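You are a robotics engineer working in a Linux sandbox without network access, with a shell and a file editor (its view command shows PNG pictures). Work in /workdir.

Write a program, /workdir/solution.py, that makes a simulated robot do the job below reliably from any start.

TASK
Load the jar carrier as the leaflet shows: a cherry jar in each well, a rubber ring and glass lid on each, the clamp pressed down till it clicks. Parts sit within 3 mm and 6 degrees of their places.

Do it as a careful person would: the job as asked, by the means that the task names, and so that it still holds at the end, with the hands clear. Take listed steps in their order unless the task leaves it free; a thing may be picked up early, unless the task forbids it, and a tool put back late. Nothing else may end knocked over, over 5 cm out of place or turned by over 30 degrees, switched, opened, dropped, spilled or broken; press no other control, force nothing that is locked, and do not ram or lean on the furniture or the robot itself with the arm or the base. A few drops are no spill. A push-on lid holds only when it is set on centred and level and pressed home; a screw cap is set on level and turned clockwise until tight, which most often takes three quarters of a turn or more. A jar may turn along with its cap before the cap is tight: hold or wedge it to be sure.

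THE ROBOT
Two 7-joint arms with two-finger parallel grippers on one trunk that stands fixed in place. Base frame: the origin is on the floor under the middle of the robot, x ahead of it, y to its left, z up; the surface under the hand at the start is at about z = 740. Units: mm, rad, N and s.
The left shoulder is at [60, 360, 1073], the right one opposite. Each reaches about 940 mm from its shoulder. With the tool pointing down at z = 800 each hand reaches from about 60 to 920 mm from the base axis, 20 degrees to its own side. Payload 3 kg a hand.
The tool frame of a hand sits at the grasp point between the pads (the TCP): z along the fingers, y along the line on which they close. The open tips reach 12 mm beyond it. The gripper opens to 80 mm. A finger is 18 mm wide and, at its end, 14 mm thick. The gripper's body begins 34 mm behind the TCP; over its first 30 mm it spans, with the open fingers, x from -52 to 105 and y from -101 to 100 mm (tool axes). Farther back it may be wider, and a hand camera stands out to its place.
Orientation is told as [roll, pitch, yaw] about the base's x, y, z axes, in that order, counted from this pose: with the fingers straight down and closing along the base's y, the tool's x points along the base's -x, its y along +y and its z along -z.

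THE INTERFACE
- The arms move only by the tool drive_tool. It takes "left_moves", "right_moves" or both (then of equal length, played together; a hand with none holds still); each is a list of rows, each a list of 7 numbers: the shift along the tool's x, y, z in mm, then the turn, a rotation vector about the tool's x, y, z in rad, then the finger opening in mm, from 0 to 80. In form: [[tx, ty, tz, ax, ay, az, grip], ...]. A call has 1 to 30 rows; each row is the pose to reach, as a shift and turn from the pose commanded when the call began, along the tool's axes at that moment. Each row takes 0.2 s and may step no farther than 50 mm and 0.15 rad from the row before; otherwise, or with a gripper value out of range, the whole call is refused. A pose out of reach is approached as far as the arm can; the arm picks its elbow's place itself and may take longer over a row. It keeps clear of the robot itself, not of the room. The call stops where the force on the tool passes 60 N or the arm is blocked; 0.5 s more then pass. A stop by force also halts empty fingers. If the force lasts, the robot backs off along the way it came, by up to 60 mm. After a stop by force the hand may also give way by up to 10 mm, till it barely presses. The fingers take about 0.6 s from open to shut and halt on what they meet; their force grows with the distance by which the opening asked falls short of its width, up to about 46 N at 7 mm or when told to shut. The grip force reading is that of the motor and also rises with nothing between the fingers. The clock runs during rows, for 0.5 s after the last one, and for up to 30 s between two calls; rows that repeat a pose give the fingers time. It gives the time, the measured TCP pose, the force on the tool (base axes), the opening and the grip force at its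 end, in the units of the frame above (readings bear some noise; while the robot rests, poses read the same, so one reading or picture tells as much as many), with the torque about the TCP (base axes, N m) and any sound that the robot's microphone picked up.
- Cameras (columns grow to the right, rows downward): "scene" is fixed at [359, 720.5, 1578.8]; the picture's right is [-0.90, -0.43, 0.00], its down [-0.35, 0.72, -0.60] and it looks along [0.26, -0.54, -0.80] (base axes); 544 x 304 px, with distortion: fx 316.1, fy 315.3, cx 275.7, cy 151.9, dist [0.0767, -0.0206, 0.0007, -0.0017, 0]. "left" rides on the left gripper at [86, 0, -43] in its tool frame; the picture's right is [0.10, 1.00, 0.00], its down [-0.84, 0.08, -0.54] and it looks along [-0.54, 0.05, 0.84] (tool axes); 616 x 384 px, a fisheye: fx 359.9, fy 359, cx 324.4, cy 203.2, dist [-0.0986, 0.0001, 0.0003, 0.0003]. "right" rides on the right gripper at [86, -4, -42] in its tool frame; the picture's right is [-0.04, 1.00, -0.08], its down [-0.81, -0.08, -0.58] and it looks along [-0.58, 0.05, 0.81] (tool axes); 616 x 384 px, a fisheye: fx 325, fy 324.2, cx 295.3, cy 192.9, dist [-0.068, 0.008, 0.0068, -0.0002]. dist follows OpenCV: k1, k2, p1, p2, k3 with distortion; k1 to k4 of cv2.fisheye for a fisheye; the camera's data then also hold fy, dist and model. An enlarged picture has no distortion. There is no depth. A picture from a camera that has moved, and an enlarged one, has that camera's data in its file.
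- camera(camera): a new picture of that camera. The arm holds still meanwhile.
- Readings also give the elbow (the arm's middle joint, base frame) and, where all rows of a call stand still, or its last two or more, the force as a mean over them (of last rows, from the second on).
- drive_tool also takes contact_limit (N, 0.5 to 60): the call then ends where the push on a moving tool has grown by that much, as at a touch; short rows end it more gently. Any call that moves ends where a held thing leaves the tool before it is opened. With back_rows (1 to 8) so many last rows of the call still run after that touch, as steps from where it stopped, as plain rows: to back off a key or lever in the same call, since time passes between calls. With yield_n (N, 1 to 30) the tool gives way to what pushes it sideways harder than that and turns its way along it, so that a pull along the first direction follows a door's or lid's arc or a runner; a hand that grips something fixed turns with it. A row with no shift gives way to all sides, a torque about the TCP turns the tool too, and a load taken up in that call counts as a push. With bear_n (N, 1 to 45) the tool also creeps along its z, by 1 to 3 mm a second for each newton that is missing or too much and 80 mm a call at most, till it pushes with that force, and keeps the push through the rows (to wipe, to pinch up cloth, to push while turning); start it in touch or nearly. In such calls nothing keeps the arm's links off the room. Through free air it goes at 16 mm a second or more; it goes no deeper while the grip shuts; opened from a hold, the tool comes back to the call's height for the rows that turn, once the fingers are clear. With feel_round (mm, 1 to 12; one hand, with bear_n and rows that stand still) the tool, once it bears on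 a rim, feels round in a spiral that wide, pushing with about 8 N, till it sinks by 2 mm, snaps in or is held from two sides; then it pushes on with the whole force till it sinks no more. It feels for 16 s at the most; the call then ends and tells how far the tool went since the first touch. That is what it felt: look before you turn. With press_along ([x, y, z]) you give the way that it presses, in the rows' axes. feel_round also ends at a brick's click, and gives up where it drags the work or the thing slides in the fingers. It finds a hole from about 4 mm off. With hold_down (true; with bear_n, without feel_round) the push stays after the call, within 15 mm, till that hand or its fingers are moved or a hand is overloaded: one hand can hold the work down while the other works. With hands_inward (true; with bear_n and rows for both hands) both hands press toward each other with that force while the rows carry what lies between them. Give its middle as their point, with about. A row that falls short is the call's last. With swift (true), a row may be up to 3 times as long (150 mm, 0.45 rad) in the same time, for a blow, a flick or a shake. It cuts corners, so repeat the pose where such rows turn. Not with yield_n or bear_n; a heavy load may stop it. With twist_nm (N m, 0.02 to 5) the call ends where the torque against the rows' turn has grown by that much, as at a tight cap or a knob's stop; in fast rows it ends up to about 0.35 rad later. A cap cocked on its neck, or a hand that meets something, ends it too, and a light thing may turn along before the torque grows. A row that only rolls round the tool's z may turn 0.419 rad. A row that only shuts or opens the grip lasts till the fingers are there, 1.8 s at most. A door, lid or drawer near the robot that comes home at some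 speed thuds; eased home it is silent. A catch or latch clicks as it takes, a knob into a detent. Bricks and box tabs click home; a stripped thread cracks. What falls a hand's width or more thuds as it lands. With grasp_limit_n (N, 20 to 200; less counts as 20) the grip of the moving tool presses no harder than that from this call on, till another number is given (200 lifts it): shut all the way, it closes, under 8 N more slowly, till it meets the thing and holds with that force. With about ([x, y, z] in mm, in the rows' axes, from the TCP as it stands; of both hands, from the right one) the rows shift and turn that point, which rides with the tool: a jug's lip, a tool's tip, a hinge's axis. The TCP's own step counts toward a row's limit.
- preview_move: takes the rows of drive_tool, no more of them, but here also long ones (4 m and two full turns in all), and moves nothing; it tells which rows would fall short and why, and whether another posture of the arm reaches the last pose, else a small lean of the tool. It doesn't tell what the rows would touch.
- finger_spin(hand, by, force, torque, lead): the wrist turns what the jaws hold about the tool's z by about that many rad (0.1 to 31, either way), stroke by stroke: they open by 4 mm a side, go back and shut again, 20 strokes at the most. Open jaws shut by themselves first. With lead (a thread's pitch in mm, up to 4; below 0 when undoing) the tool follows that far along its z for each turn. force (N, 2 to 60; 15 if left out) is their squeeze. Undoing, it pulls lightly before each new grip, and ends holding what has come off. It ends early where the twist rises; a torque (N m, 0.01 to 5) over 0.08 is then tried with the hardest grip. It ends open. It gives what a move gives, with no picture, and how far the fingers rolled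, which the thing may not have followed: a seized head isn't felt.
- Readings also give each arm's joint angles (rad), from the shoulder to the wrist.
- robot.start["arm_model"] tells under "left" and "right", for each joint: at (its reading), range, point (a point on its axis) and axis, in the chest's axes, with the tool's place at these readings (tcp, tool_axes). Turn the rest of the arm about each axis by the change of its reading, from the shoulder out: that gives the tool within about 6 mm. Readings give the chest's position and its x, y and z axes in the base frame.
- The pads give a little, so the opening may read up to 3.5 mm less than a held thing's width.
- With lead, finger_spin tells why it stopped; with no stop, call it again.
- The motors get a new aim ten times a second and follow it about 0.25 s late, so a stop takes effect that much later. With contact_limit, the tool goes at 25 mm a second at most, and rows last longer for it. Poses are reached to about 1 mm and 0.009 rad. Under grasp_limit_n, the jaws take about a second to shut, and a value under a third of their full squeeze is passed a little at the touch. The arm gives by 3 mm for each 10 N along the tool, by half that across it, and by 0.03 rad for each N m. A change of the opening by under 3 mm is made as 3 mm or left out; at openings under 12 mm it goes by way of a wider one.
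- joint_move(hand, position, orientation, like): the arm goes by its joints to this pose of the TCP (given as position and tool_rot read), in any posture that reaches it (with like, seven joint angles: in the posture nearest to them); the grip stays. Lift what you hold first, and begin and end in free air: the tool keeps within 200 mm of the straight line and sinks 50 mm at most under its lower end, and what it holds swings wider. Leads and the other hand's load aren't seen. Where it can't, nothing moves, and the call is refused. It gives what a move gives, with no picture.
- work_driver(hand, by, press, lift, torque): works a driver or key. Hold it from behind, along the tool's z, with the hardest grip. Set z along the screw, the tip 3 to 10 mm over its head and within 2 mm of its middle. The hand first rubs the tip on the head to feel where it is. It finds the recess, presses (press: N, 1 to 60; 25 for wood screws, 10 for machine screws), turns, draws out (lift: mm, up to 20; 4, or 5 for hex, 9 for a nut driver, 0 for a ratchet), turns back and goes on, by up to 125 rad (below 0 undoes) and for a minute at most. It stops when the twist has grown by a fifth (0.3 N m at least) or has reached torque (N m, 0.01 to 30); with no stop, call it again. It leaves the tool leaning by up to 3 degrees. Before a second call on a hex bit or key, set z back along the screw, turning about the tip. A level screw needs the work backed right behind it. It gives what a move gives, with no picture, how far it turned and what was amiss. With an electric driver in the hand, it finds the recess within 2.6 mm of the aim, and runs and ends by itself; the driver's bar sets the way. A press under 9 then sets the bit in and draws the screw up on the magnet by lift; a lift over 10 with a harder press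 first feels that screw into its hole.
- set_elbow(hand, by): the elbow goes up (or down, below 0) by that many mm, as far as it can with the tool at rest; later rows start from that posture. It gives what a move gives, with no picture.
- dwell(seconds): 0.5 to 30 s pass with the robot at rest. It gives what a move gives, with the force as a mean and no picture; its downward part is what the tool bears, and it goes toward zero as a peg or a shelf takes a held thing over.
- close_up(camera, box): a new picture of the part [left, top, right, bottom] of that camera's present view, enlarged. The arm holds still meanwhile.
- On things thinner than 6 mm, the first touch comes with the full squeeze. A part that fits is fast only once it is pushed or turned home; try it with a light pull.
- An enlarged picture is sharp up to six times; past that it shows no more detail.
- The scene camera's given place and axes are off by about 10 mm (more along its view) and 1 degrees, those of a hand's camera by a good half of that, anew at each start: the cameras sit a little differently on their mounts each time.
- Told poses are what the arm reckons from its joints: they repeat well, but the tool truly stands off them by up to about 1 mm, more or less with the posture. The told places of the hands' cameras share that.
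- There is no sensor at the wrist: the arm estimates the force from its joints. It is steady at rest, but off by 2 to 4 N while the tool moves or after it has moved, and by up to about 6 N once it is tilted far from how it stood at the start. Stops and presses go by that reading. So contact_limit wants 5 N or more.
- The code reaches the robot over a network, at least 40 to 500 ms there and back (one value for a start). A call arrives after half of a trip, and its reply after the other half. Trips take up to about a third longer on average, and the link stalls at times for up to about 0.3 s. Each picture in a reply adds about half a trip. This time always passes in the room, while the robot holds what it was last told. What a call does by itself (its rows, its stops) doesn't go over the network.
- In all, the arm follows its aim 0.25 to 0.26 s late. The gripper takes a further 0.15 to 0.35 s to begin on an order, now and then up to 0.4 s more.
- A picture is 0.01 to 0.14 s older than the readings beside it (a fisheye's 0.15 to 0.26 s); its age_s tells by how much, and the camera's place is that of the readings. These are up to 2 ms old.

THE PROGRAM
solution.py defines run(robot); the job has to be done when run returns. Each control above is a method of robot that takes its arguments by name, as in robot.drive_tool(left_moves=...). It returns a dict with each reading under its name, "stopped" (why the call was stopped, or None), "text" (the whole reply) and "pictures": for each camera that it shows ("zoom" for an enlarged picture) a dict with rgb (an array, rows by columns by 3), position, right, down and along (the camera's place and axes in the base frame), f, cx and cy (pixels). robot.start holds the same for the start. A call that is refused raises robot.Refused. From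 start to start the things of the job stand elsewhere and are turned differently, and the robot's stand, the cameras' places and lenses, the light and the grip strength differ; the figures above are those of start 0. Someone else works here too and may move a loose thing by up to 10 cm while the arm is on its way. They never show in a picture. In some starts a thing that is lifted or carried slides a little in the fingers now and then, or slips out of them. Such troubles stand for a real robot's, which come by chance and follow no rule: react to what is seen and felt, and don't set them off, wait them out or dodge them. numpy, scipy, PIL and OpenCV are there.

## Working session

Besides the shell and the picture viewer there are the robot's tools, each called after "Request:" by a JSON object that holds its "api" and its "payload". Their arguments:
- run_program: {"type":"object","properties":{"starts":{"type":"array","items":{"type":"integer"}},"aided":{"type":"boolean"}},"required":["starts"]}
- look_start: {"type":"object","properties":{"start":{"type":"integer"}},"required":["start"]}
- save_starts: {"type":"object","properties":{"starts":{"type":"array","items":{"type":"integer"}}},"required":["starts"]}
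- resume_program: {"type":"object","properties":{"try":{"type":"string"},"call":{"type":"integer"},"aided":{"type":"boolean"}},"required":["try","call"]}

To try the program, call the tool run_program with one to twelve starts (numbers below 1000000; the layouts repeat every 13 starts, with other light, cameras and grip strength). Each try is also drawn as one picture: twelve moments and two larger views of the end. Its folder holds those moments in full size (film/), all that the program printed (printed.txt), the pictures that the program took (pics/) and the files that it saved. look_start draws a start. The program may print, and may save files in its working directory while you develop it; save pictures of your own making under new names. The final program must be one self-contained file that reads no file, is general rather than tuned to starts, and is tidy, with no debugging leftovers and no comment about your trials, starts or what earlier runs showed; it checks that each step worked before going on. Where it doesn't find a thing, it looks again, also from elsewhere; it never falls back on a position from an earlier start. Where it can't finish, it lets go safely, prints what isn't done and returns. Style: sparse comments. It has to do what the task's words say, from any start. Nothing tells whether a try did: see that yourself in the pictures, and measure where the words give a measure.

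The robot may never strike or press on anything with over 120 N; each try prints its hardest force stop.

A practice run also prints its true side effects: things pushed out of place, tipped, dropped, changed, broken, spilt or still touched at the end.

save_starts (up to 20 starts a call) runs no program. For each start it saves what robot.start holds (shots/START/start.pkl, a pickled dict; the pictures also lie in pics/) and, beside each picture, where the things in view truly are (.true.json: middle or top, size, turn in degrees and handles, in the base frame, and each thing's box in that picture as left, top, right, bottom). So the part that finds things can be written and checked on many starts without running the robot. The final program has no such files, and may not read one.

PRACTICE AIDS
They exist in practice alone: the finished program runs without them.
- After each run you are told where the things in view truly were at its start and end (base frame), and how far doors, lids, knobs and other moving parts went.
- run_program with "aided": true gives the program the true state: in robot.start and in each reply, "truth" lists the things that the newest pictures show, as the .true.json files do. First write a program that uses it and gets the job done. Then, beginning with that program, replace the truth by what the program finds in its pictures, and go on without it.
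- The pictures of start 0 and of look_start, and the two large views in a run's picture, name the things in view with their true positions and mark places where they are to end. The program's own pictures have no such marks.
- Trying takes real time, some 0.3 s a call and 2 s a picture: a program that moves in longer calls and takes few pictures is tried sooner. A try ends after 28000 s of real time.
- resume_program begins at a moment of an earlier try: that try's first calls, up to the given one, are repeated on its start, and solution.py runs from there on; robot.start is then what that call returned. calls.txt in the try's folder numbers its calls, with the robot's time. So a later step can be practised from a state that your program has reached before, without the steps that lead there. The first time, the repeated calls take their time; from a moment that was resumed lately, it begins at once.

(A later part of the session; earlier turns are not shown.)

Request:
{"api": "run_program", "payload": {"starts": [1,5,6,7,8,10,22,24,25,26,28,29], "aided": true}}

```text
start 1: the program ran to its end; ended at 684 s after 349 calls; force stops 0; side effects: none; picture: runs/016_start1/film.png
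truly, at the start (base frame, mm): jar carrier middle [513.0, 199.0, 804.0], turned -69.0 degrees; cherry jar middle [359.0, 371.0, 778.0], turned 95.0 degrees; rubber ring middle [362.0, -38.0, 742.0], turned -117.0 degrees; glass lid middle [349.0, 177.0, 748.0], turned -72.0 degrees; cherry jar middle [316.0, 470.0, 778.0], turned 139.0 degrees; rubber ring middle [442.0, -109.0, 742.0], turned 60.0 degrees; glass lid middle [561.0, -206.0, 748.0], turned 16.0 degrees; cherry jar middle [687.0, 276.0, 778.0], turned -162.0 degrees; rubber ring middle [751.0, -20.0, 742.0], turned -157.0 degrees; glass lid middle [730.0, -129.0, 748.0], turned -97.0 degrees; cherry jar middle [551.0, 407.0, 778.0], turned -86.0 degrees; rubber ring middle [911.0, -178.0, 742.0], turned -48.0 degrees; glass lid middle [527.0, -117.0, 748.0], turned 68.0 degrees; lid clamp middle [545.0, 551.0, 755.0], turned -88.0 degrees; leaflet middle [833.0, 324.0, 870.0], turned -81.0 degrees; ring stand middle [531.0, 13.0, 751.0], turned -80.0 degrees
truly, at the end (base frame, mm): jar carrier middle [513.0, 200.0, 804.0], turned -69.0 degrees; cherry jar middle [488.0, 142.0, 783.0], turned -18.0 degrees; rubber ring middle [572.0, 174.0, 812.0], turned -111.0 degrees; glass lid middle [571.0, 174.0, 821.0], turned -50.0 degrees; cherry jar middle [455.0, 227.0, 783.0], turned -35.0 degrees; rubber ring middle [540.0, 259.0, 812.0], turned 36.0 degrees; glass lid middle [455.0, 227.0, 821.0], turned 37.0 degrees; cherry jar middle [572.0, 175.0, 783.0], turned -141.0 degrees; rubber ring middle [488.0, 142.0, 812.0], turned -135.0 degrees; glass lid middle [488.0, 143.0, 821.0], turned -76.0 degrees; cherry jar middle [540.0, 259.0, 783.0], turned 175.0 degrees; rubber ring middle [455.0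, 226.0, 812.0], turned -40.0 degrees; glass lid middle [540.0, 258.0, 821.0], turned 94.0 degrees; lid clamp middle [513.0, 200.0, 843.0], turned -159.0 degrees
209 Setback: the ring is not in the fingers; 345 The carrier is loaded and the clamp has clicked.

start 5: the program ran to its end; ended at 786 s after 399 calls; force stops 0; side effects: none; picture: runs/016_start5/film.png
truly, at the start (base frame, mm): jar carrier middle [582.0, 362.0, 810.0], turned -99.0 degrees; cherry jar middle [408.0, 399.0, 783.0], turned -3.0 degrees; rubber ring middle [347.0, 42.0, 746.0], turned 42.0 degrees; glass lid middle [391.0, 252.0, 752.0], turned 117.0 degrees; cherry jar middle [295.0, 561.0, 783.0], turned 158.0 degrees; rubber ring middle [480.0, -204.0, 746.0], turned -49.0 degrees; glass lid middle [462.0, -78.0, 752.0], turned -90.0 degrees; cherry jar middle [424.0, 510.0, 783.0], turned -33.0 degrees; rubber ring middle [577.0, 24.0, 746.0], turned 66.0 degrees; glass lid middle [554.0, -102.0, 752.0], turned -45.0 degrees; cherry jar middle [363.0, 661.0, 783.0], turned -67.0 degrees; rubber ring middle [764.0, 124.0, 746.0], turned 102.0 degrees; glass lid middle [688.0, 23.0, 752.0], turned 98.0 degrees; lid clamp middle [534.0, 697.0, 760.0], turned 89.0 degrees; ring stand middle [534.0, 166.0, 757.0], turned -72.0 degrees
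truly, at the end (base frame, mm): jar carrier middle [582.0, 362.0, 810.0], turned -99.0 degrees; cherry jar middle [635.0, 400.0, 788.0], turned 33.0 degrees; rubber ring middle [545.0, 415.0, 818.0], turned -9.0 degrees; glass lid middle [634.0, 400.0, 827.0], turned 123.0 degrees; cherry jar middle [544.0, 415.0, 788.0], turned -135.0 degrees; rubber ring middle [529.0, 322.0, 818.0], turned 62.0 degrees; glass lid middle [545.0, 415.0, 827.0], turned -21.0 degrees; cherry jar middle [622.0, 308.0, 788.0], turned -12.0 degrees; rubber ring middle [622.0, 308.0, 818.0], turned 44.0 degrees; glass lid middle [530.0, 322.0, 827.0], turned 3.0 degrees; cherry jar middle [530.0, 322.0, 788.0], turned -1.0 degrees; rubber ring middle [635.0, 400.0, 818.0], turned 108.0 degrees; glass lid middle [622.0, 308.0, 827.0], turned 103.0 degrees; lid clamp middle [582.0, 362.0, 850.0], turned 81.0 degrees
175 reseat; 189 Setback: the ring is not in the fingers; 310 Setback: the lid is not in the fingers; 395 The carrier is loaded and the clamp has clicked.

start 6: the program ran to its end; ended at 665 s after 349 calls; force stops 0; side effects: none; picture: runs/016_start6/film.png
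truly, at the start (base frame, mm): jar carrier middle [499.0, 311.0, 805.0], turned -94.0 degrees; cherry jar middle [439.0, 473.0, 779.0], turned -155.0 degrees; rubber ring middle [390.0, -10.0, 744.0], turned -179.0 degrees; glass lid middle [340.0, 242.0, 750.0], turned -23.0 degrees; cherry jar middle [287.0, 571.0, 779.0], turned 30.0 degrees; rubber ring middle [694.0, 160.0, 744.0], turned -149.0 degrees; glass lid middle [450.0, -144.0, 750.0], turned 105.0 degrees; cherry jar middle [375.0, 579.0, 779.0], turned 101.0 degrees; rubber ring middle [761.0, 91.0, 744.0], turned 88.0 degrees; glass lid middle [506.0, 0.0, 750.0], turned -139.0 degrees; cherry jar middle [323.0, 351.0, 779.0], turned 82.0 degrees; rubber ring middle [650.0, 433.0, 744.0], turned -148.0 degrees; glass lid middle [615.0, 0.0, 750.0], turned -58.0 degrees; lid clamp middle [603.0, 575.0, 757.0], turned -68.0 degrees; ring stand middle [506.0, 112.0, 753.0], turned -74.0 degrees; leaflet middle [839.0, 363.0, 867.0], turned -78.0 degrees
truly, at the end (base frame, mm): jar carrier middle [499.0, 311.0, 805.0], turned -94.0 degrees; cherry jar middle [548.0, 352.0, 784.0], turned -130.0 degrees; rubber ring middle [457.0, 359.0, 813.0], turned 133.0 degrees; glass lid middle [548.0, 351.0, 821.0], turned -25.0 degrees; cherry jar middle [450.0, 271.0, 784.0], turned 86.0 degrees; rubber ring middle [540.0, 264.0, 813.0], turned -153.0 degrees; glass lid middle [449.0, 271.0, 821.0], turned 66.0 degrees; cherry jar middle [457.0, 359.0, 784.0], turned -158.0 degrees; rubber ring middle [450.0, 270.0, 813.0], turned 84.0 degrees; glass lid middle [540.0, 264.0, 821.0], turned -174.0 degrees; cherry jar middle [541.0, 263.0, 784.0], turned -11.0 degrees; rubber ring middle [548.0, 351.0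, 813.0], turned -125.0 degrees; glass lid middle [457.0, 359.0, 821.0], turned -62.0 degrees; lid clamp middle [499.0, 311.0, 844.0], turned -94.0 degrees
142 reseat; 278 Setback: the lid is not in the fingers; 345 The carrier is loaded and the clamp has clicked.

start 7: the program ran to its end; ended at 698 s after 347 calls; force stops 0; side effects: none; picture: runs/016_start7/film.png
truly, at the start (base frame, mm): jar carrier middle [686.0, 148.0, 796.0], turned -99.0 degrees; cherry jar middle [511.0, 238.0, 769.0], turned -55.0 degrees; rubber ring middle [826.0, -26.0, 732.0], turned 172.0 degrees; glass lid middle [665.0, -277.0, 738.0], turned -23.0 degrees; cherry jar middle [522.0, 376.0, 769.0], turned 118.0 degrees; rubber ring middle [760.0, -110.0, 732.0], turned -80.0 degrees; glass lid middle [482.0, -119.0, 738.0], turned -64.0 degrees; cherry jar middle [636.0, 355.0, 769.0], turned -84.0 degrees; rubber ring middle [717.0, -206.0, 732.0], turned -141.0 degrees; glass lid middle [656.0, -116.0, 738.0], turned -106.0 degrees; cherry jar middle [556.0, 508.0, 769.0], turned 40.0 degrees; rubber ring middle [842.0, -198.0, 732.0], turned -126.0 degrees; glass lid middle [568.0, -239.0, 738.0], turned 99.0 degrees; lid clamp middle [889.0, 432.0, 745.0], turned 2.0 degrees; ring stand middle [630.0, -11.0, 742.0], turned -94.0 degrees
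truly, at the end (base frame, mm): jar carrier middle [686.0, 148.0, 796.0], turned -99.0 degrees; cherry jar middle [741.0, 188.0, 774.0], turned -65.0 degrees; rubber ring middle [741.0, 188.0, 804.0], turned -174.0 degrees; glass lid middle [632.0, 109.0, 813.0], turned 13.0 degrees; cherry jar middle [647.0, 203.0, 774.0], turned -161.0 degrees; rubber ring middle [726.0, 95.0, 804.0], turned -121.0 degrees; glass lid middle [726.0, 94.0, 813.0], turned -28.0 degrees; cherry jar middle [726.0, 94.0, 774.0], turned -33.0 degrees; rubber ring middle [647.0, 203.0, 804.0], turned -3.0 degrees; glass lid middle [741.0, 188.0, 813.0], turned -70.0 degrees; cherry jar middle [632.0, 109.0, 774.0], turned 105.0 degrees; rubber ring middle [632.0, 109.0, 804.0], turned -124.0 degrees; glass lid middle [646.0, 203.0, 813.0], turned -75.0 degrees; lid clamp middle [686.0, 148.0, 836.0], turned 80.0 degrees
182 reseat; 343 The carrier is loaded and the clamp has clicked.

start 8: the program ran to its end; ended at 686 s after 360 calls; force stops 0; side effects: none; picture: runs/016_start8/film.png
truly, at the start (base frame, mm): jar carrier middle [532.0, 331.0, 792.0], turned -78.0 degrees; cherry jar middle [451.0, 765.0, 768.0], turned 62.0 degrees; rubber ring middle [573.0, 76.0, 736.0], turned -147.0 degrees; glass lid middle [448.0, 27.0, 741.0], turned -92.0 degrees; cherry jar middle [354.0, 325.0, 768.0], turned -151.0 degrees; rubber ring middle [720.0, 294.0, 736.0], turned 101.0 degrees; glass lid middle [468.0, -80.0, 741.0], turned 169.0 degrees; cherry jar middle [442.0, 595.0, 768.0], turned -101.0 degrees; rubber ring middle [625.0, -68.0, 736.0], turned -27.0 degrees; glass lid middle [676.0, -1.0, 741.0], turned 6.0 degrees; cherry jar middle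 [401.0, 504.0, 768.0], turned 77.0 degrees; rubber ring middle [861.0, 37.0, 736.0], turned 24.0 degrees; glass lid middle [657.0, 75.0, 741.0], turned 134.0 degrees; lid clamp middle [638.0, 549.0, 747.0], turned -41.0 degrees; ring stand middle [517.0, 171.0, 746.0], turned -82.0 degrees; leaflet middle [888.0, 329.0, 858.0], turned -79.0 degrees
truly, at the end (base frame, mm): jar carrier middle [534.0, 332.0, 792.0], turned -77.0 degrees; cherry jar middle [486.0, 363.0, 773.0], turned 90.0 degrees; rubber ring middle [565.0, 382.0, 799.0], turned 166.0 degrees; glass lid middle [565.0, 382.0, 806.0], turned -79.0 degrees; cherry jar middle [584.0, 301.0, 773.0], turned -174.0 degrees; rubber ring middle [585.0, 301.0, 799.0], turned 71.0 degrees; glass lid middle [486.0, 364.0, 806.0], turned -178.0 degrees; cherry jar middle [504.0, 283.0, 773.0], turned 76.0 degrees; rubber ring middle [504.0, 283.0, 799.0], turned -136.0 degrees; glass lid middle [505.0, 283.0, 806.0], turned -178.0 degrees; cherry jar middle [565.0, 382.0, 773.0], turned 134.0 degrees; rubber ring middle [486.0, 363.0, 799.0], turned 76.0 degrees; glass lid middle [584.0, 301.0, 806.0], turned 146.0 degrees; lid clamp middle [534.0, 332.0, 827.0], turned 13.0 degrees
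117 Setback: the jar is not in the fingers; 356 The carrier is loaded and the clamp has clicked.

start 10: the program ran to its end; ended at 620 s after 304 calls; force stops 1, the hardest at 60 N; side effects: none; picture: runs/016_start10/film.png
truly, at the start (base frame, mm): jar carrier middle [750.0, 64.0, 808.0], turned -19.0 degrees; cherry jar middle [809.0, 411.0, 783.0], turned -154.0 degrees; rubber ring middle [499.0, -152.0, 749.0], turned 55.0 degrees; glass lid middle [564.0, -196.0, 754.0], turned 157.0 degrees; cherry jar middle [569.0, 189.0, 783.0], turned -13.0 degrees; rubber ring middle [600.0, -405.0, 749.0], turned 44.0 degrees; glass lid middle [449.0, -251.0, 754.0], turned -15.0 degrees; cherry jar middle [558.0, 105.0, 783.0], turned -129.0 degrees; rubber ring middle [734.0, -430.0, 749.0], turned -63.0 degrees; glass lid middle [555.0, 34.0, 754.0], turned -126.0 degrees; cherry jar middle [712.0, 220.0, 783.0], turned -23.0 degrees; rubber ring middle [831.0, -354.0, 749.0], turned -108.0 degrees; glass lid middle [848.0, -175.0, 754.0], turned -3.0 degrees; lid clamp middle [813.0, 264.0, 761.0], turned -102.0 degrees; ring stand middle [605.0, -77.0, 758.0], turned -100.0 degrees
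truly, at the end (base frame, mm): jar carrier middle [754.0, 62.0, 808.0], turned -19.0 degrees; cherry jar middle [699.0, 34.0, 788.0], turned -128.0 degrees; rubber ring middle [810.0, 88.0, 815.0], turned 123.0 degrees; glass lid middle [727.0, 118.0, 824.0], turned -162.0 degrees; cherry jar middle [727.0, 118.0, 788.0], turned 59.0 degrees; rubber ring middle [727.0, 118.0, 815.0], turned -165.0 degrees; glass lid middle [699.0, 34.0, 824.0], turned 11.0 degrees; cherry jar middle [782.0, 7.0, 788.0], turned 168.0 degrees; rubber ring middle [699.0, 34.0, 815.0], turned -172.0 degrees; glass lid middle [810.0, 88.0, 824.0], turned -145.0 degrees; cherry jar middle [810.0, 89.0, 788.0], turned -43.0 degrees; rubber ring middle [783.0, 8.0, 815.0], turned -156.0 degrees; glass lid middle [783.0, 8.0, 824.0], turned -7.0 degrees; lid clamp middle [754.0, 62.0, 845.0], turned -109.0 degrees
300 The carrier is loaded and the clamp has clicked.

start 22: the program ran to its end; ended at 838 s after 399 calls; force stops 0; side effects: none; picture: runs/016_start22/film.png
truly, at the start (base frame, mm): jar carrier middle [741.0, 218.0, 803.0], turned -88.0 degrees; cherry jar middle [502.0, 355.0, 777.0], turned -80.0 degrees; rubber ring middle [504.0, 248.0, 743.0], turned 36.0 degrees; glass lid middle [575.0, -96.0, 748.0], turned -59.0 degrees; cherry jar middle [460.0, 527.0, 777.0], turned -77.0 degrees; rubber ring middle [517.0, 165.0, 743.0], turned -152.0 degrees; glass lid middle [544.0, -167.0, 748.0], turned -168.0 degrees; cherry jar middle [573.0, 440.0, 777.0], turned -20.0 degrees; rubber ring middle [849.0, -212.0, 743.0], turned 18.0 degrees; glass lid middle [683.0, -274.0, 748.0], turned -86.0 degrees; cherry jar middle [634.0, 601.0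, 777.0], turned -106.0 degrees; rubber ring middle [859.0, 10.0, 743.0], turned -174.0 degrees; glass lid middle [687.0, -99.0, 748.0], turned -96.0 degrees; lid clamp middle [755.0, 476.0, 755.0], turned -77.0 degrees; ring stand middle [655.0, 3.0, 752.0], turned -88.0 degrees; leaflet middle [1006.0, 233.0, 865.0], turned -78.0 degrees
truly, at the end (base frame, mm): jar carrier middle [743.0, 217.0, 803.0], turned -87.0 degrees; cherry jar middle [790.0, 174.0, 782.0], turned -92.0 degrees; rubber ring middle [785.0, 264.0, 810.0], turned 19.0 degrees; glass lid middle [791.0, 175.0, 819.0], turned -27.0 degrees; cherry jar middle [697.0, 260.0, 782.0], turned -165.0 degrees; rubber ring middle [790.0, 175.0, 810.0], turned -167.0 degrees; glass lid middle [701.0, 172.0, 819.0], turned 45.0 degrees; cherry jar middle [785.0, 263.0, 782.0], turned 27.0 degrees; rubber ring middle [697.0, 259.0, 810.0], turned -10.0 degrees; glass lid middle [696.0, 259.0, 819.0], turned -83.0 degrees; cherry jar middle [701.0, 172.0, 782.0], turned 16.0 degrees; rubber ring middle [701.0, 172.0, 810.0], turned -153.0 degrees; glass lid middle [785.0, 264.0, 819.0], turned -63.0 degrees; lid clamp middle [743.0, 217.0, 841.0], turned -87.0 degrees
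143 reseat; 239 Setback: the lid is not in the fingers; 395 The carrier is loaded and the clamp has clicked.

start 24: the program ran to its end; ended at 981 s after 502 calls; force stops 0; side effects: none; picture: runs/016_start24/film.png
truly, at the start (base frame, mm): jar carrier middle [668.0, 144.0, 812.0], turned -77.0 degrees; cherry jar middle [462.0, 360.0, 786.0], turned -145.0 degrees; rubber ring middle [678.0, -269.0, 751.0], turned 142.0 degrees; glass lid middle [502.0, 105.0, 757.0], turned -51.0 degrees; cherry jar middle [463.0, 246.0, 786.0], turned -40.0 degrees; rubber ring middle [666.0, -143.0, 751.0], turned -116.0 degrees; glass lid middle [433.0, -178.0, 757.0], turned -80.0 degrees; cherry jar middle [577.0, 323.0, 786.0], turned 75.0 degrees; rubber ring middle [846.0, -130.0, 751.0], turned 114.0 degrees; glass lid middle [549.0, -160.0, 757.0], turned -39.0 degrees; cherry jar middle [505.0, 481.0, 786.0], turned 51.0 degrees; rubber ring middle [829.0, -219.0, 751.0], turned 167.0 degrees; glass lid middle [499.0, -342.0, 757.0], turned 134.0 degrees; lid clamp middle [674.0, 490.0, 764.0], turned 23.0 degrees; ring stand middle [520.0, -22.0, 760.0], turned -101.0 degrees
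truly, at the end (base frame, mm): jar carrier middle [668.0, 144.0, 812.0], turned -77.0 degrees; cherry jar middle [636.0, 91.0, 791.0], turned -137.0 degrees; rubber ring middle [615.0, 176.0, 819.0], turned 112.0 degrees; glass lid middle [723.0, 111.0, 828.0], turned -23.0 degrees; cherry jar middle [702.0, 197.0, 791.0], turned -21.0 degrees; rubber ring middle [723.0, 112.0, 819.0], turned -44.0 degrees; glass lid middle [636.0, 90.0, 828.0], turned -66.0 degrees; cherry jar middle [723.0, 111.0, 791.0], turned 76.0 degrees; rubber ring middle [702.0, 197.0, 819.0], turned 132.0 degrees; glass lid middle [702.0, 197.0, 828.0], turned 19.0 degrees; cherry jar middle [615.0, 177.0, 791.0], turned -10.0 degrees; rubber ring middle [637.0, 90.0, 819.0], turned -164.0 degrees; glass lid middle [614.0, 177.0, 828.0], turned 56.0 degrees; lid clamp middle [668.0, 144.0, 850.0], turned 13.0 degrees
107 Setback: the jar is not in the fingers; 209 Setback: the ring is not in the fingers; 291 reseat; 306 Setback: the ring is not in the fingers; 394 Setback: the fingers did not get round the lid; 498 The carrier is loaded and the clamp has clicked.

start 25: the program ran to its end; ended at 588 s after 309 calls; force stops 0; side effects: none; picture: runs/016_start25/film.png
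truly, at the start (base frame, mm): jar carrier middle [513.0, 396.0, 799.0], turned -64.0 degrees; cherry jar middle [403.0, 555.0, 772.0], turned -83.0 degrees; rubber ring middle [400.0, 116.0, 736.0], turned 13.0 degrees; glass lid middle [769.0, 164.0, 742.0], turned 92.0 degrees; cherry jar middle [393.0, 750.0, 772.0], turned 81.0 degrees; rubber ring middle [652.0, -44.0, 736.0], turned 66.0 degrees; glass lid middle [555.0, -83.0, 742.0], turned 147.0 degrees; cherry jar middle [328.0, 503.0, 772.0], turned -69.0 degrees; rubber ring middle [390.0, 252.0, 736.0], turned 82.0 degrees; glass lid middle [601.0, 58.0, 742.0], turned 18.0 degrees; cherry jar middle [366.0, 351.0, 772.0], turned -63.0 degrees; rubber ring middle [551.0, 553.0, 736.0], turned 66.0 degrees; glass lid middle [491.0, 45.0, 742.0], turned 95.0 degrees; lid clamp middle [546.0, 713.0, 749.0], turned 76.0 degrees; ring stand middle [555.0, 203.0, 745.0], turned -77.0 degrees; leaflet middle [839.0, 553.0, 865.0], turned -67.0 degrees
truly, at the end (base frame, mm): jar carrier middle [514.0, 396.0, 799.0], turned -64.0 degrees; cherry jar middle [537.0, 457.0, 778.0], turned -42.0 degrees; rubber ring middle [494.0, 334.0, 807.0], turned 23.0 degrees; glass lid middle [576.0, 372.0, 816.0], turned 102.0 degrees; cherry jar middle [452.0, 418.0, 777.0], turned 16.0 degrees; rubber ring middle [452.0, 417.0, 807.0], turned 137.0 degrees; glass lid middle [452.0, 417.0, 816.0], turned 142.0 degrees; cherry jar middle [493.0, 334.0, 777.0], turned 46.0 degrees; rubber ring middle [538.0, 457.0, 807.0], turned 96.0 degrees; glass lid middle [538.0, 457.0, 816.0], turned 29.0 degrees; cherry jar middle [576.0, 373.0, 778.0], turned -68.0 degrees; rubber ring middle [576.0, 373.0, 807.0], turned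 58.0 degrees; glass lid middle [494.0, 333.0, 816.0], turned 15.0 degrees; lid clamp middle [514.0, 396.0, 838.0], turned 115.0 degrees
160 reseat; 305 The carrier is loaded and the clamp has clicked.

start 26: the program ran to its end; ended at 845 s after 358 calls; force stops 0; side effects: none; picture: runs/016_start26/film.png
truly, at the start (base frame, mm): jar carrier middle [717.0, 199.0, 800.0], turned -82.0 degrees; cherry jar middle [516.0, 208.0, 775.0], turned -97.0 degrees; rubber ring middle [497.0, -17.0, 746.0], turned -39.0 degrees; glass lid middle [758.0, -131.0, 746.0], turned -152.0 degrees; cherry jar middle [557.0, 378.0, 775.0], turned 20.0 degrees; rubber ring middle [867.0, 145.0, 741.0], turned 7.0 degrees; glass lid middle [603.0, -104.0, 746.0], turned 91.0 degrees; cherry jar middle [663.0, 451.0, 775.0], turned -78.0 degrees; rubber ring middle [531.0, -204.0, 741.0], turned 127.0 degrees; glass lid middle [841.0, 70.0, 746.0], turned 96.0 degrees; cherry jar middle [630.0, 551.0, 775.0], turned -97.0 degrees; rubber ring middle [692.0, -260.0, 741.0], turned 86.0 degrees; glass lid middle [789.0, -250.0, 746.0], turned 124.0 degrees; lid clamp middle [902.0, 448.0, 753.0], turned 75.0 degrees; ring stand middle [665.0, 4.0, 751.0], turned -91.0 degrees
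truly, at the end (base frame, mm): jar carrier middle [719.0, 198.0, 800.0], turned -82.0 degrees; cherry jar middle [768.0, 161.0, 780.0], turned -119.0 degrees; rubber ring middle [757.0, 247.0, 807.0], turned -168.0 degrees; glass lid middle [682.0, 149.0, 815.0], turned 36.0 degrees; cherry jar middle [757.0, 247.0, 780.0], turned 73.0 degrees; rubber ring middle [768.0, 161.0, 807.0], turned 37.0 degrees; glass lid middle [756.0, 247.0, 815.0], turned 129.0 degrees; cherry jar middle [682.0, 149.0, 780.0], turned 35.0 degrees; rubber ring middle [683.0, 149.0, 807.0], turned 129.0 degrees; glass lid middle [767.0, 161.0, 815.0], turned -166.0 degrees; cherry jar middle [671.0, 235.0, 780.0], turned 166.0 degrees; rubber ring middle [671.0, 236.0, 807.0], turned 71.0 degrees; glass lid middle [671.0, 235.0, 815.0], turned 102.0 degrees; lid clamp middle [719.0, 198.0, 837.0], turned 97.0 degrees
354 The carrier is loaded and the clamp has clicked.

start 28: the program ran to its end; ended at 705 s after 336 calls; force stops 0; side effects: none; picture: runs/016_start28/film.png
truly, at the start (base frame, mm): jar carrier middle [575.0, 301.0, 794.0], turned -87.0 degrees; cherry jar middle [339.0, 418.0, 768.0], turned -157.0 degrees; rubber ring middle [543.0, -166.0, 735.0], turned 180.0 degrees; glass lid middle [405.0, 193.0, 740.0], turned -90.0 degrees; cherry jar middle [368.0, 628.0, 768.0], turned -18.0 degrees; rubber ring middle [735.0, -123.0, 735.0], turned -13.0 degrees; glass lid middle [507.0, -104.0, 740.0], turned -170.0 degrees; cherry jar middle [421.0, 474.0, 768.0], turned -52.0 degrees; rubber ring middle [636.0, -184.0, 735.0], turned -131.0 degrees; glass lid middle [660.0, 19.0, 740.0], turned 64.0 degrees; cherry jar middle [364.0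, 320.0, 768.0], turned 96.0 degrees; rubber ring middle [860.0, -30.0, 735.0], turned -24.0 degrees; glass lid middle [501.0, -15.0, 740.0], turned 19.0 degrees; lid clamp middle [558.0, 540.0, 747.0], turned -78.0 degrees; ring stand middle [527.0, 103.0, 744.0], turned -71.0 degrees; leaflet middle [862.0, 306.0, 856.0], turned -85.0 degrees
truly, at the end (base frame, mm): jar carrier middle [575.0, 301.0, 794.0], turned -87.0 degrees; cherry jar middle [535.0, 255.0, 773.0], turned 26.0 degrees; rubber ring middle [535.0, 255.0, 801.0], turned -177.0 degrees; glass lid middle [623.0, 260.0, 809.0], turned -73.0 degrees; cherry jar middle [530.0, 341.0, 773.0], turned 14.0 degrees; rubber ring middle [617.0, 346.0, 801.0], turned 1.0 degrees; glass lid middle [530.0, 341.0, 809.0], turned -167.0 degrees; cherry jar middle [617.0, 347.0, 773.0], turned -19.0 degrees; rubber ring middle [530.0, 341.0, 801.0], turned -83.0 degrees; glass lid middle [618.0, 346.0, 809.0], turned 53.0 degrees; cherry jar middle [622.0, 260.0, 773.0], turned 84.0 degrees; rubber ring middle [622.0, 260.0, 801.0], turned -136.0 degrees; glass lid middle [535.0, 255.0, 809.0], turned 23.0 degrees; lid clamp middle [575.0, 301.0, 831.0], turned -87.0 degrees
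161 reseat; 167 reseat; 332 The carrier is loaded and the clamp has clicked.

start 29: the program ran to its end; ended at 713 s after 345 calls; force stops 0; side effects: none; picture: runs/016_start29/film.png
truly, at the start (base frame, mm): jar carrier middle [622.0, 296.0, 793.0], turned 1.0 degrees; cherry jar middle [433.0, 382.0, 767.0], turned -132.0 degrees; rubber ring middle [415.0, 301.0, 732.0], turned -146.0 degrees; glass lid middle [458.0, -17.0, 737.0], turned -6.0 degrees; cherry jar middle [470.0, 518.0, 767.0], turned -109.0 degrees; rubber ring middle [767.0, -5.0, 732.0], turned -26.0 degrees; glass lid middle [386.0, 13.0, 737.0], turned 13.0 degrees; cherry jar middle [429.0, 681.0, 767.0], turned 25.0 degrees; rubber ring middle [505.0, -186.0, 732.0], turned 78.0 degrees; glass lid middle [542.0, 1.0, 737.0], turned -145.0 degrees; cherry jar middle [524.0, 704.0, 767.0], turned -164.0 degrees; rubber ring middle [402.0, 205.0, 732.0], turned 146.0 degrees; glass lid middle [623.0, -58.0, 737.0], turned 135.0 degrees; lid clamp middle [696.0, 575.0, 745.0], turned 106.0 degrees; ring stand middle [554.0, 115.0, 741.0], turned 97.0 degrees; leaflet middle [883.0, 310.0, 864.0], turned -87.0 degrees
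truly, at the end (base frame, mm): jar carrier middle [622.0, 296.0, 793.0], turned 1.0 degrees; cherry jar middle [668.0, 251.0, 772.0], turned -71.0 degrees; rubber ring middle [668.0, 251.0, 800.0], turned -159.0 degrees; glass lid middle [579.0, 249.0, 809.0], turned -5.0 degrees; cherry jar middle [665.0, 341.0, 772.0], turned 132.0 degrees; rubber ring middle [578.0, 249.0, 800.0], turned -25.0 degrees; glass lid middle [578.0, 339.0, 809.0], turned 14.0 degrees; cherry jar middle [577.0, 339.0, 772.0], turned -34.0 degrees; rubber ring middle [578.0, 339.0, 800.0], turned 62.0 degrees; glass lid middle [668.0, 251.0, 809.0], turned -129.0 degrees; cherry jar middle [578.0, 250.0, 772.0], turned -43.0 degrees; rubber ring middle [665.0, 342.0, 800.0], turned 104.0 degrees; glass lid middle [664.0, 342.0, 809.0], turned 136.0 degrees; lid clamp middle [622.0, 296.0, 831.0], turned 91.0 degrees
97 Setback: the jar is not where it was; 341 The carrier is loaded and the clamp has clicked.
```

```bash
cd /workdir; ls; ls dev; ls runs | tail -20; wc -l dev/main.py; sed -n 1,420p dev/main.py
```

```text
dev
pics
runs
shots
solution.py
start0
b.sh
base.py
collect.py
draw.py
ds.py
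ed.py
fix.pkl
hook.py
layouts.py
main.py
main_v1.py
mont.py
off.py
t_cal.py
t_cal2.py
t_car.py
t_cl.py
t_det.py
t_end.py
t_fit.py
t_geo.py
t_hold.py
t_lid.py
t_mos.py
t_res.py
t_show.py
t_slide.py
t_z.py
t_z2.py
util.py
vis.py
012_start6
012_start7
012_start8
012_start9
013_start1
014_start4
014_start5
015_start4
016_start1
016_start10
016_start22
016_start24
016_start25
016_start26
016_start28
016_start29
016_start5
016_start6
016_start7
016_start8
1165 dev/main.py
"""Loads the jar carrier: a jar in each well, a ring and a lid on each jar, then the clamp."""
import contextlib
import copy
import itertools
import warnings
from collections import namedtuple

import cv2
import numpy as np
from scipy.spatial import Delaunay
from scipy.spatial.transform import Rotation

# Geometry

UP = np.array([0.0, 0.0, 1.0])
FLAT = np.array([1.0, 1.0, 0.0])
QUARTER = np.pi / 2


def turn(vector):
    return Rotation.from_rotvec(vector).as_matrix()


def unit(angle):
    return np.stack([np.cos(angle), np.sin(angle), np.zeros_like(angle)], -1)


def wrap(angle, period=2 * np.pi):
    return (angle + period / 2) % period - period / 2


def gap(a, b):
    return np.linalg.norm((a - b) * FLAT, axis=-1)


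def tool_axes(roll=0.0, pitch=0.0, yaw=0.0):
    return Rotation.from_euler("xyz", [roll, pitch, yaw]).as_matrix() * [-1, 1, -1]


class Pose:
    def __init__(self, p, R=np.eye(3)):
        self.p, self.R = np.array(p, float), R

    def __call__(self, points):
        return points @ self.R.T + self.p

    def __matmul__(self, other):
        return Pose(self(other.p), self.R @ other.R)

    def inverse(self):
        return Pose(-self.p @ self.R, self.R.T)

    def shifted(self, shift):
        return Pose(self.p + shift, self.R)

    def raised(self, height):
        return self.shifted(height * UP)

    def spun(self, angle):
        return Pose(self.p, self.R @ turn(angle * UP))

    def nudged(self, change):
        return self @ Pose(change[:3], turn(change[3:]))

    def rotvec(self):
        return Rotation.from_matrix(self.R).as_rotvec()

    def tilt(self):
        return np.arccos(min(1.0, abs(self.R[2, 2])))

    def yaw(self):
        return np.arctan2(self.R[1, 0], self.R[0, 0])

    def near(self, other, distance, angle):
        step = self.inverse() @ other
        return np.linalg.norm(step.p) < distance and np.linalg.norm(step.rotvec()) < angle


# The parts, in mm from the middle of their foot, for a carrier 200 mm across

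RED = np.array([1.0, -0.7, -0.3], np.float32)
GREY = np.array([-1.0, 0.3, 0.7], np.float32)
ANY = np.zeros(3)
WELLS = 61.8 * unit((np.arange(4) + 0.5) * QUARTER)
RING_WALL = 25.3


def circle(eye, r, z, colour=ANY, side=0, centre=0.0, count=90):
    """Edge points as place, outward normal and colour inside; side 1 keeps the half facing the eye."""
    out = unit(np.arange(count) * 2 * np.pi / count)
    points = r * out + z * UP + centre
    facing = np.sum((eye - points) * out, 1)
    return np.c_[points, out, np.tile(colour, (count, 1))][side * facing >= 0]


def jar_edges(eye):
    return [circle(eye, 28, 62), circle(eye, 28, 55, side=1), circle(eye, 22.3, 62, side=1)]


def ring_edges(eye, foot=0):
    return [circle(eye, 28, foot, RED, 1), circle(eye, 28, foot + 2.7, RED, -1),
            circle(eye, 22.6, foot + 2.7, -RED, 1), circle(eye, 22.6, foot, -RED, -1)]


def ringed_jar_edges(eye):
    return [circle(eye, 28, 55, side=1), *ring_edges(eye, 62)]


def lid_edges(eye):
    return [circle(eye, 27.8, 13.8, count=140), circle(eye, 27.8, 0.2, side=1)]


def clamp_edges(eye):
    edges = [circle(eye, 66.9, 3, count=120), circle(eye, 56.7, 3, count=120), circle(eye, 13.75, 28, count=60)]
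    for spoke in unit(np.arange(4) * QUARTER):
        for out in (np.cross(UP, spoke), np.cross(spoke, UP)):
            edges += [np.r_[r * spoke + 3.75 * out + 3 * UP, out, ANY] for r in range(22, 55, 2)]
    return edges


def plate_edges(eye):
    return [circle(eye, 99.1, 5, GREY, count=300)]


def carrier_edges(eye):
    edges = plate_edges(eye)
    for well in WELLS:
        edges += [circle(eye, 28.6, 18, centre=well, count=60), circle(eye, 26.9, 5, ANY, -1, well, 40),
                  circle(eye, 30.5, 5, ANY, 1, well, 40)]
    return edges


def hoops(r, *heights):
    return np.vstack([r * unit(np.arange(0, 2 * np.pi, min(8 / r, 1))) + z * UP for z in heights])


# Colour at that height on the inside radii and not on the outside ones, with the least telling contrast.
Look = namedtuple("Look", "height colour inside outside contrast")


class Kind:
    """seat: height of its foot when loaded; entry: where it starts to engage; tips, width: the grip."""

    def __init__(self, name, edges, body, look, seat=0.0, entry=0.0, tips=0.0, width=0.0, fourfold=False):
        self.name, self.edges, self.body, self.look = name, edges, np.vstack(body), look
        self.seat, self.entry, self.tips, self.width, self.fourfold = seat, entry, tips, width, fourfold
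        self.radius, _, self.height = self.body.max(0)


class Part:
    def __init__(self, kind, pose):
        self.kind, self.pose = kind, pose


JAR = Kind("jar", jar_edges, [hoops(28, 0, 20, 40, 62), hoops(21, 71.5)],
           Look(62, RED, [0], [25.5], 0.25), seat=5, entry=18, tips=46, width=55)
RING = Kind("ring", ring_edges, [hoops(28, 0, 3)],
            Look(2, RED, [25.5], [16, 35], 0.04), seat=67, entry=76.5, tips=1, width=5.5)
LID = Kind("lid", lid_edges, [hoops(28, 0, 14), hoops(14, 14)],
           Look(14, GREY, [8, 20], [38], 0.06), seat=70, entry=76.5, tips=2, width=55)
CLAMP = Kind("clamp", clamp_edges, [hoops(67, 0, 3), hoops(14, 28)],
             Look(22, GREY, [4], [27], 0.25), seat=84, entry=122.5, tips=4, width=28, fourfold=True)
POST = np.vstack([hoops(8, *range(4, 85, 10)), hoops(4, 93, 103, 113, 123)])
CARRIER = Kind("carrier", carrier_edges, [hoops(100, 5), POST, *(hoops(31, 18) + well for well in WELLS)],
               Look(5, GREY, [35, 88], [114], 0.08), fourfold=True)
LEAFLET = np.array([(x, y, 290 - 2.76 * abs(x - 105)) for x in range(0, 211, 5) for y in range(-240, 241, 16)
                    if x <= 105 or abs(y) == 240])


# Vision

CELL = 2.5
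POINTS_ALIKE = 10  # so many neighbouring edge points count as one measurement
NEAR, WIDE = (4, 2, 1.2, 1.2), (10, 5, 2.5, 1.2)
Fit = namedtuple("Fit", "pose scale quality")


def camera_pose(picture):
    axes = np.array([picture["right"], picture["down"], picture["along"]]).T
    return Pose(picture["position"], Rotation.from_matrix(axes).as_matrix())


def project(lens, camera, points):
    x, y, z = np.moveaxis((points - camera.p) @ camera.R, -1, 0)
    if lens.get("model") == "fisheye":
        r = np.hypot(x, y) + 1e-9
        angle = np.arctan2(r, z)
        bent = angle * (1 + sum(k * angle ** (2 * i + 2) for i, k in enumerate(lens["dist"])))
        k = np.where(angle < 1.0, bent, 9.0) / r
    else:
        k = 1 / np.maximum(z, 1e-3)
    return np.stack([lens["cx"] + lens["f"] * k * x, lens["cy"] + lens.get("fy", lens["f"]) * k * y], -1)


class View:
    def __init__(self, arm, picture):
        self.arm, self.picture = arm, picture
        self.tool = camera_pose(picture) @ arm.told_mount.inverse()
        self.log = np.log(cv2.GaussianBlur(np.asarray(picture["rgb"], np.float32), (0, 0), 1.0) + 12)

    def camera(self):
        return self.tool @ self.arm.mount

    def project(self, points):
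        return project(self.picture, self.camera(), points)

    def sample(self, uv):
        uv = np.clip(uv, -9, 9999).astype(np.float32)
        return cv2.remap(self.log, uv[..., 0], uv[..., 1], cv2.INTER_LINEAR, borderValue=(np.nan,) * 3)

    def colours(self, points):
        return self.sample(self.project(points))

    def without(self, bodies):
        """The same view with the outlines of these point sets blanked out."""
        mask = np.zeros(self.log.shape[:2], np.uint8)
        for points in bodies:
            uv = self.project(points)
            uv /= np.maximum(1, np.abs(uv).max(1, keepdims=True) / 20000)
            cv2.fillPoly(mask, [cv2.convexHull(uv.astype(np.int32))], 1)
        view = copy.copy(self)
        view.log = np.where(mask[..., None], np.float32("nan"), self.log)
        return view


def trace(view, shape, pose, scale, reach):
    """Looks for each edge point within reach mm of where the pose puts it."""
    eye = view.camera().p
    edges = np.vstack(shape(pose.inverse()(eye) / scale))
    points, out = pose(edges[:, :3] * scale), edges[:, 3:6] @ pose.R.T
    uv = view.project(points)
    along = view.project(points + np.cross(pose.R[:, 2], out) * 0.1) - uv
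    normal = along[:, ::-1] * [1, -1] / (np.linalg.norm(along, axis=1, keepdims=True) + 1e-9)
    normal *= np.sign(np.sum(normal * (view.project(points + out * 0.1) - uv), 1))[:, None]
    per_mm = view.picture["f"] / np.linalg.norm(points.mean(0) - eye)
    n = max(3, int(reach * per_mm))
    steps = np.arange(-n - 2, n + 3)
    line = uv[:, None] + steps[:, None] * normal[:, None]
    across = normal[:, None, ::-1] * [1, -1]
    profile = sum(view.sample(line + k * across) for k in (-2, 0, 2)) / 3
    slope = profile[:, :-2] - profile[:, 2:]
    signed = np.einsum("nkc,nc->nk", slope, edges[:, 6:])
    response = np.where(edges[:, 6:].any(1)[:, None], signed, np.linalg.norm(slope, axis=2) / 2)
    seen = np.isfinite(response[:, n - 1:n + 4]).all(1)
    response = np.nan_to_num(response)
    best = np.argmax(response[:, 1:-1] * np.exp(-(steps[2:-2] / n) ** 2), 1) + 1
    a, b, c = (response[np.arange(len(best)), best + k] for k in (-1, 0, 1))
    offset = best - n - 1 + np.clip((c - a) / (2 * np.maximum(2 * b - a - c, 1e-6)), -1, 1)
    strong = seen & (b > 0.02)
    expected = max(seen.sum(), min(len(seen) / 4, 80))
    return edges[strong, :3], (uv + offset[:, None] * normal)[strong], normal[strong] / per_mm, expected


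def fit(views, shape, pose, scale, spread, reaches, seeds=None):
    """Fits a shape to the edges in the views. spread tells how far x, y, z, the two tilts, the yaw,
    the scale and the six figures of the camera's mount may be off. The quality is the share of
    edge points that agree in the worst view."""
    spread = np.pad(np.array(spread, float), (0, 13 - len(spread)))
    free = np.diag(spread)[spread > 0]
    arm, mount = views[0].arm, views[0].arm.mount

    def state(values):
        change = values @ free
        arm.mount = mount.nudged(change[7:])
        return pose.nudged(change[:6]), scale + change[6]

    def errors(values):
        at, size = state(values)
        return [np.sum((view.project(at(model * size)) - uv) * normal, 1)
                for view, (model, uv, normal, _) in zip(views, traces)]

    values = np.zeros(len(free))
    for step, reach in enumerate(reaches):
        if seeds and step == 0:
            traces = [trace(view, shape, seed, scale, 1.2) for view, seed in zip(views, seeds)]
        else:
            traces = [trace(view, shape, *state(values), reach) for view in views]
        error = np.concatenate(errors(values))
        slopes = np.array([np.concatenate(errors(values + d / 1000)) - error for d in np.eye(len(free))]) * 1000
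        error -= values @ slopes
        for _ in range(15):
            weighted = slopes / ((reach / 6) ** 2 + (error + values @ slopes) ** 2) / POINTS_ALIKE
            values = -np.linalg.solve(weighted @ slopes.T + np.eye(len(free)), weighted @ error)
    quality = min(np.sum(np.abs(error) < 0.45) / found[3] for error, found in zip(errors(values), traces))
    return Fit(*state(values), quality)


def fits(view, shape, guesses, scale, spread, reaches=NEAR):
    return [fit([view], shape, guess, scale, spread, reaches) for guess in guesses]


def best(candidates):
    return max(candidates, key=lambda found: found.quality)


def grid(centre, half_x, half_y):
    x, y = np.mgrid[-half_x:half_x:CELL, -half_y:half_y:CELL]
    return np.stack([x, y, 0 * x], -1) + centre


def likeness(view, kind, ground, scale):
    """How much each cell looks like the middle of a part, going by the colours all round it."""
    look = kind.look
    top = view.colours(ground + look.height * scale * UP) @ look.colour
    full = cv2.GaussianBlur(top, (9, 9), 4) if kind is JAR else cv2.dilate(top, None) if kind is RING else top
    bare = cv2.erode(top, None) if kind is JAR else top
    pad, (rows, cols) = 60, top.shape
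    full, bare = (np.pad(image + 0 * top, pad, constant_values=np.nan) for image in (full, bare))

    def at(image, offset):
        i, j = pad + np.round(offset[:2] * scale / CELL).astype(int)
        return image[i:i + rows, j:j + cols]

    contrast = [np.min([at(full, r * u) for r in look.inside], 0) - np.max([at(bare, r * u) for r in look.outside], 0)
                for u in unit(np.arange(16) * np.pi / 8)]
    return np.where(np.isnan(contrast).sum(0) > 2, np.nan, np.maximum(np.sort(contrast, 0)[3], 0))


def sightings(views, kind, ground, scale):
    """Likely places of a kind of part, best first, as the views agree on them."""
    maps = np.array([likeness(view, kind, ground, scale) for view in views])
    slack = cv2.getStructuringElement(cv2.MORPH_ELLIPSE, (9, 9) if len(views) > 1 else (1, 1))
    total = sum(cv2.GaussianBlur(cv2.dilate(np.nan_to_num(m), slack), (0, 0), 2.5) for m in maps)
    score = total / (cv2.GaussianBlur(np.isfinite(maps).sum(0).astype(np.float32), (0, 0), 8) + 0.5)
    while score.max() > (kind.look.contrast if len(views) > 1 else 0):
        place = ground[np.unravel_index(score.argmax(), score.shape)]
        yield place
        score[gap(ground, place) < 45] = 0


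def search(view, kind, guess, scale, heights=(0,), depth=1.2, tilt=0.0, count=1):
    """Fits of a part that lies within some 40 mm of the guess, at about one of the heights above it."""
    guesses = []
    for level in (guess.raised(height) for height in heights):
        places = sightings([view], kind, grid(level.p, *[kind.radius + 55] * 2), scale)
        guesses += [Pose(place, guess.R).spun(spin) for place in (level.p, *itertools.islice(places, count))
                    for spin in (np.arange(-3, 3) * QUARTER / 6 if kind.fourfold else [0.0])]
    spread = (10, 10, depth, tilt, tilt, 0.3 * kind.fourfold)
    return [found for reaches in (WIDE, NEAR) for found in fits(view, kind.edges, guesses, scale, spread, reaches)]


def roughness(views, ground):
    """From 0 for bare table to 1 for cells in which most views show an edge."""
    maps = []
    for view in views:
        top = cv2.GaussianBlur(view.colours(ground + 6 * UP) @ np.float32([[1, 3], [0, -3], [0, 0]]), (5, 5), 1.0)
        slope = np.linalg.norm(np.dstack(np.gradient(top, axis=(0, 1))), axis=2)
        maps.append(cv2.dilate(np.nan_to_num(slope), None) + 0 * slope)
    return np.clip((np.nan_to_num(np.nanmedian(maps, 0), nan=1) - 0.025) / 0.025, 0, 1)


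def find_leaflet(views, ground, carrier):
    """The middle of the leaflet's front edge: a pale strip with table before and beside it."""
    wood = np.abs(gap(ground, carrier) - 150) < 30
    maps = [view.colours(ground) @ GREY for view in views]
    pale = np.nanmin([m - np.nanmedian(m[wood]) for m in maps if np.isfinite(m[wood]).mean() > 0.2], 0)
    pale = np.nan_to_num(np.clip(pale / 0.25, 0, 1), nan=0.5)
    patch, found = grid(0, 290, 290), []
    for heading in np.arange(-0.7, 0.7, 0.025):
        back, side = patch @ unit(heading), np.abs(patch @ unit(heading + QUARTER))
        zones = [(0 < back) & (back < 25) & (side < 190), (-25 < back) & (back < 0) & (side < 190),
                 (0 < back) & (back < 50) & (side > 235) & (side < 270)]
        kernel = sum(weight * zone / zone.sum() for weight, zone in zip((1.5, -1, -0.5), zones))
        score = cv2.filter2D(pale, -1, kernel, borderType=cv2.BORDER_REPLICATE)
        score[(ground - carrier) @ unit(heading) < 60] = -np.inf
        found.append((score.max(), Pose(ground[np.unravel_index(score.argmax(), score.shape)]).spun(heading)))
    return max(found, key=lambda entry: entry[0])[1]


# Arms

class Setback(Exception):
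    """A step did not work; the job looks again and retries."""


# A held part: the tool's pose in the part's frame.
Hold = namedtuple("Hold", "kind grip scale")
TIP = 12.0
ALOFT = 1100.0
HAND = [((-24, -102, -64), (24, 102, -34)), ((-33, -104, -105), (33, 104, -64)), ((-54, -18, -110), (0, 18, -42)),
        ((0, -20, -105), (107, 20, -28)), ((-60, -60, -290), (60, 60, -105))]


def finger_boxes(opening):
    return [np.sort([(-9, sign * opening / 2, back), (9, sign * (opening / 2 + thickness), front)], 0)
            for sign in (-1, 1) for thickness, back, front in ((15, -10, TIP), (22, -22, -10), (30, -34, -22))]


def corners(box):
    return np.array(list(itertools.product(*np.transpose(box))), float)


HAND_CORNERS = np.vstack([corners(box) for box in HAND])


class Arm:
    def __init__(self, robot, side, rest, lookouts):
        start = robot.start
        self.robot, self.side, self.sign = robot, side, 1 if side == "left" else -1
        self.shoulder = start["chest position"] + np.array(start["arm_model"][side]["point"][1]) @ start["chest axes"]
        self.rest, self.lookouts = Pose((*rest, ALOFT), tool_axes()), lookouts
        self.read(start)
        self.aim, self.opening, self.hold, self.released = self.pose, 80.0, None, None
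        self.lens = start["pictures"][side]
        self.told_mount = self.mount = self.pose.inverse() @ camera_pose(self.lens)

    def read(self, reply):
        self.reply = reply
        self.pose = Pose(reply[self.side + "_position"], tool_axes(*reply[self.side + "_tool_rot"]))
        self.width = reply[self.side + "_grip_width"]

    def bearing(self, pose):
        x, y, _ = pose.p - self.shoulder
        return np.arctan2(y, x)

    def angles(self, pose):
        """Roll, pitch and yaw, the yaw unwrapped about the middle of the wrist's range, and that middle."""
        roll, pitch, yaw = Rotation.from_matrix(pose.R * [-1, 1, -1]).as_euler("xyz")
        easy = self.bearing(pose) - self.sign * np.pi / 4
        return np.array([roll, pitch, easy + wrap(yaw - easy)]), easy
```

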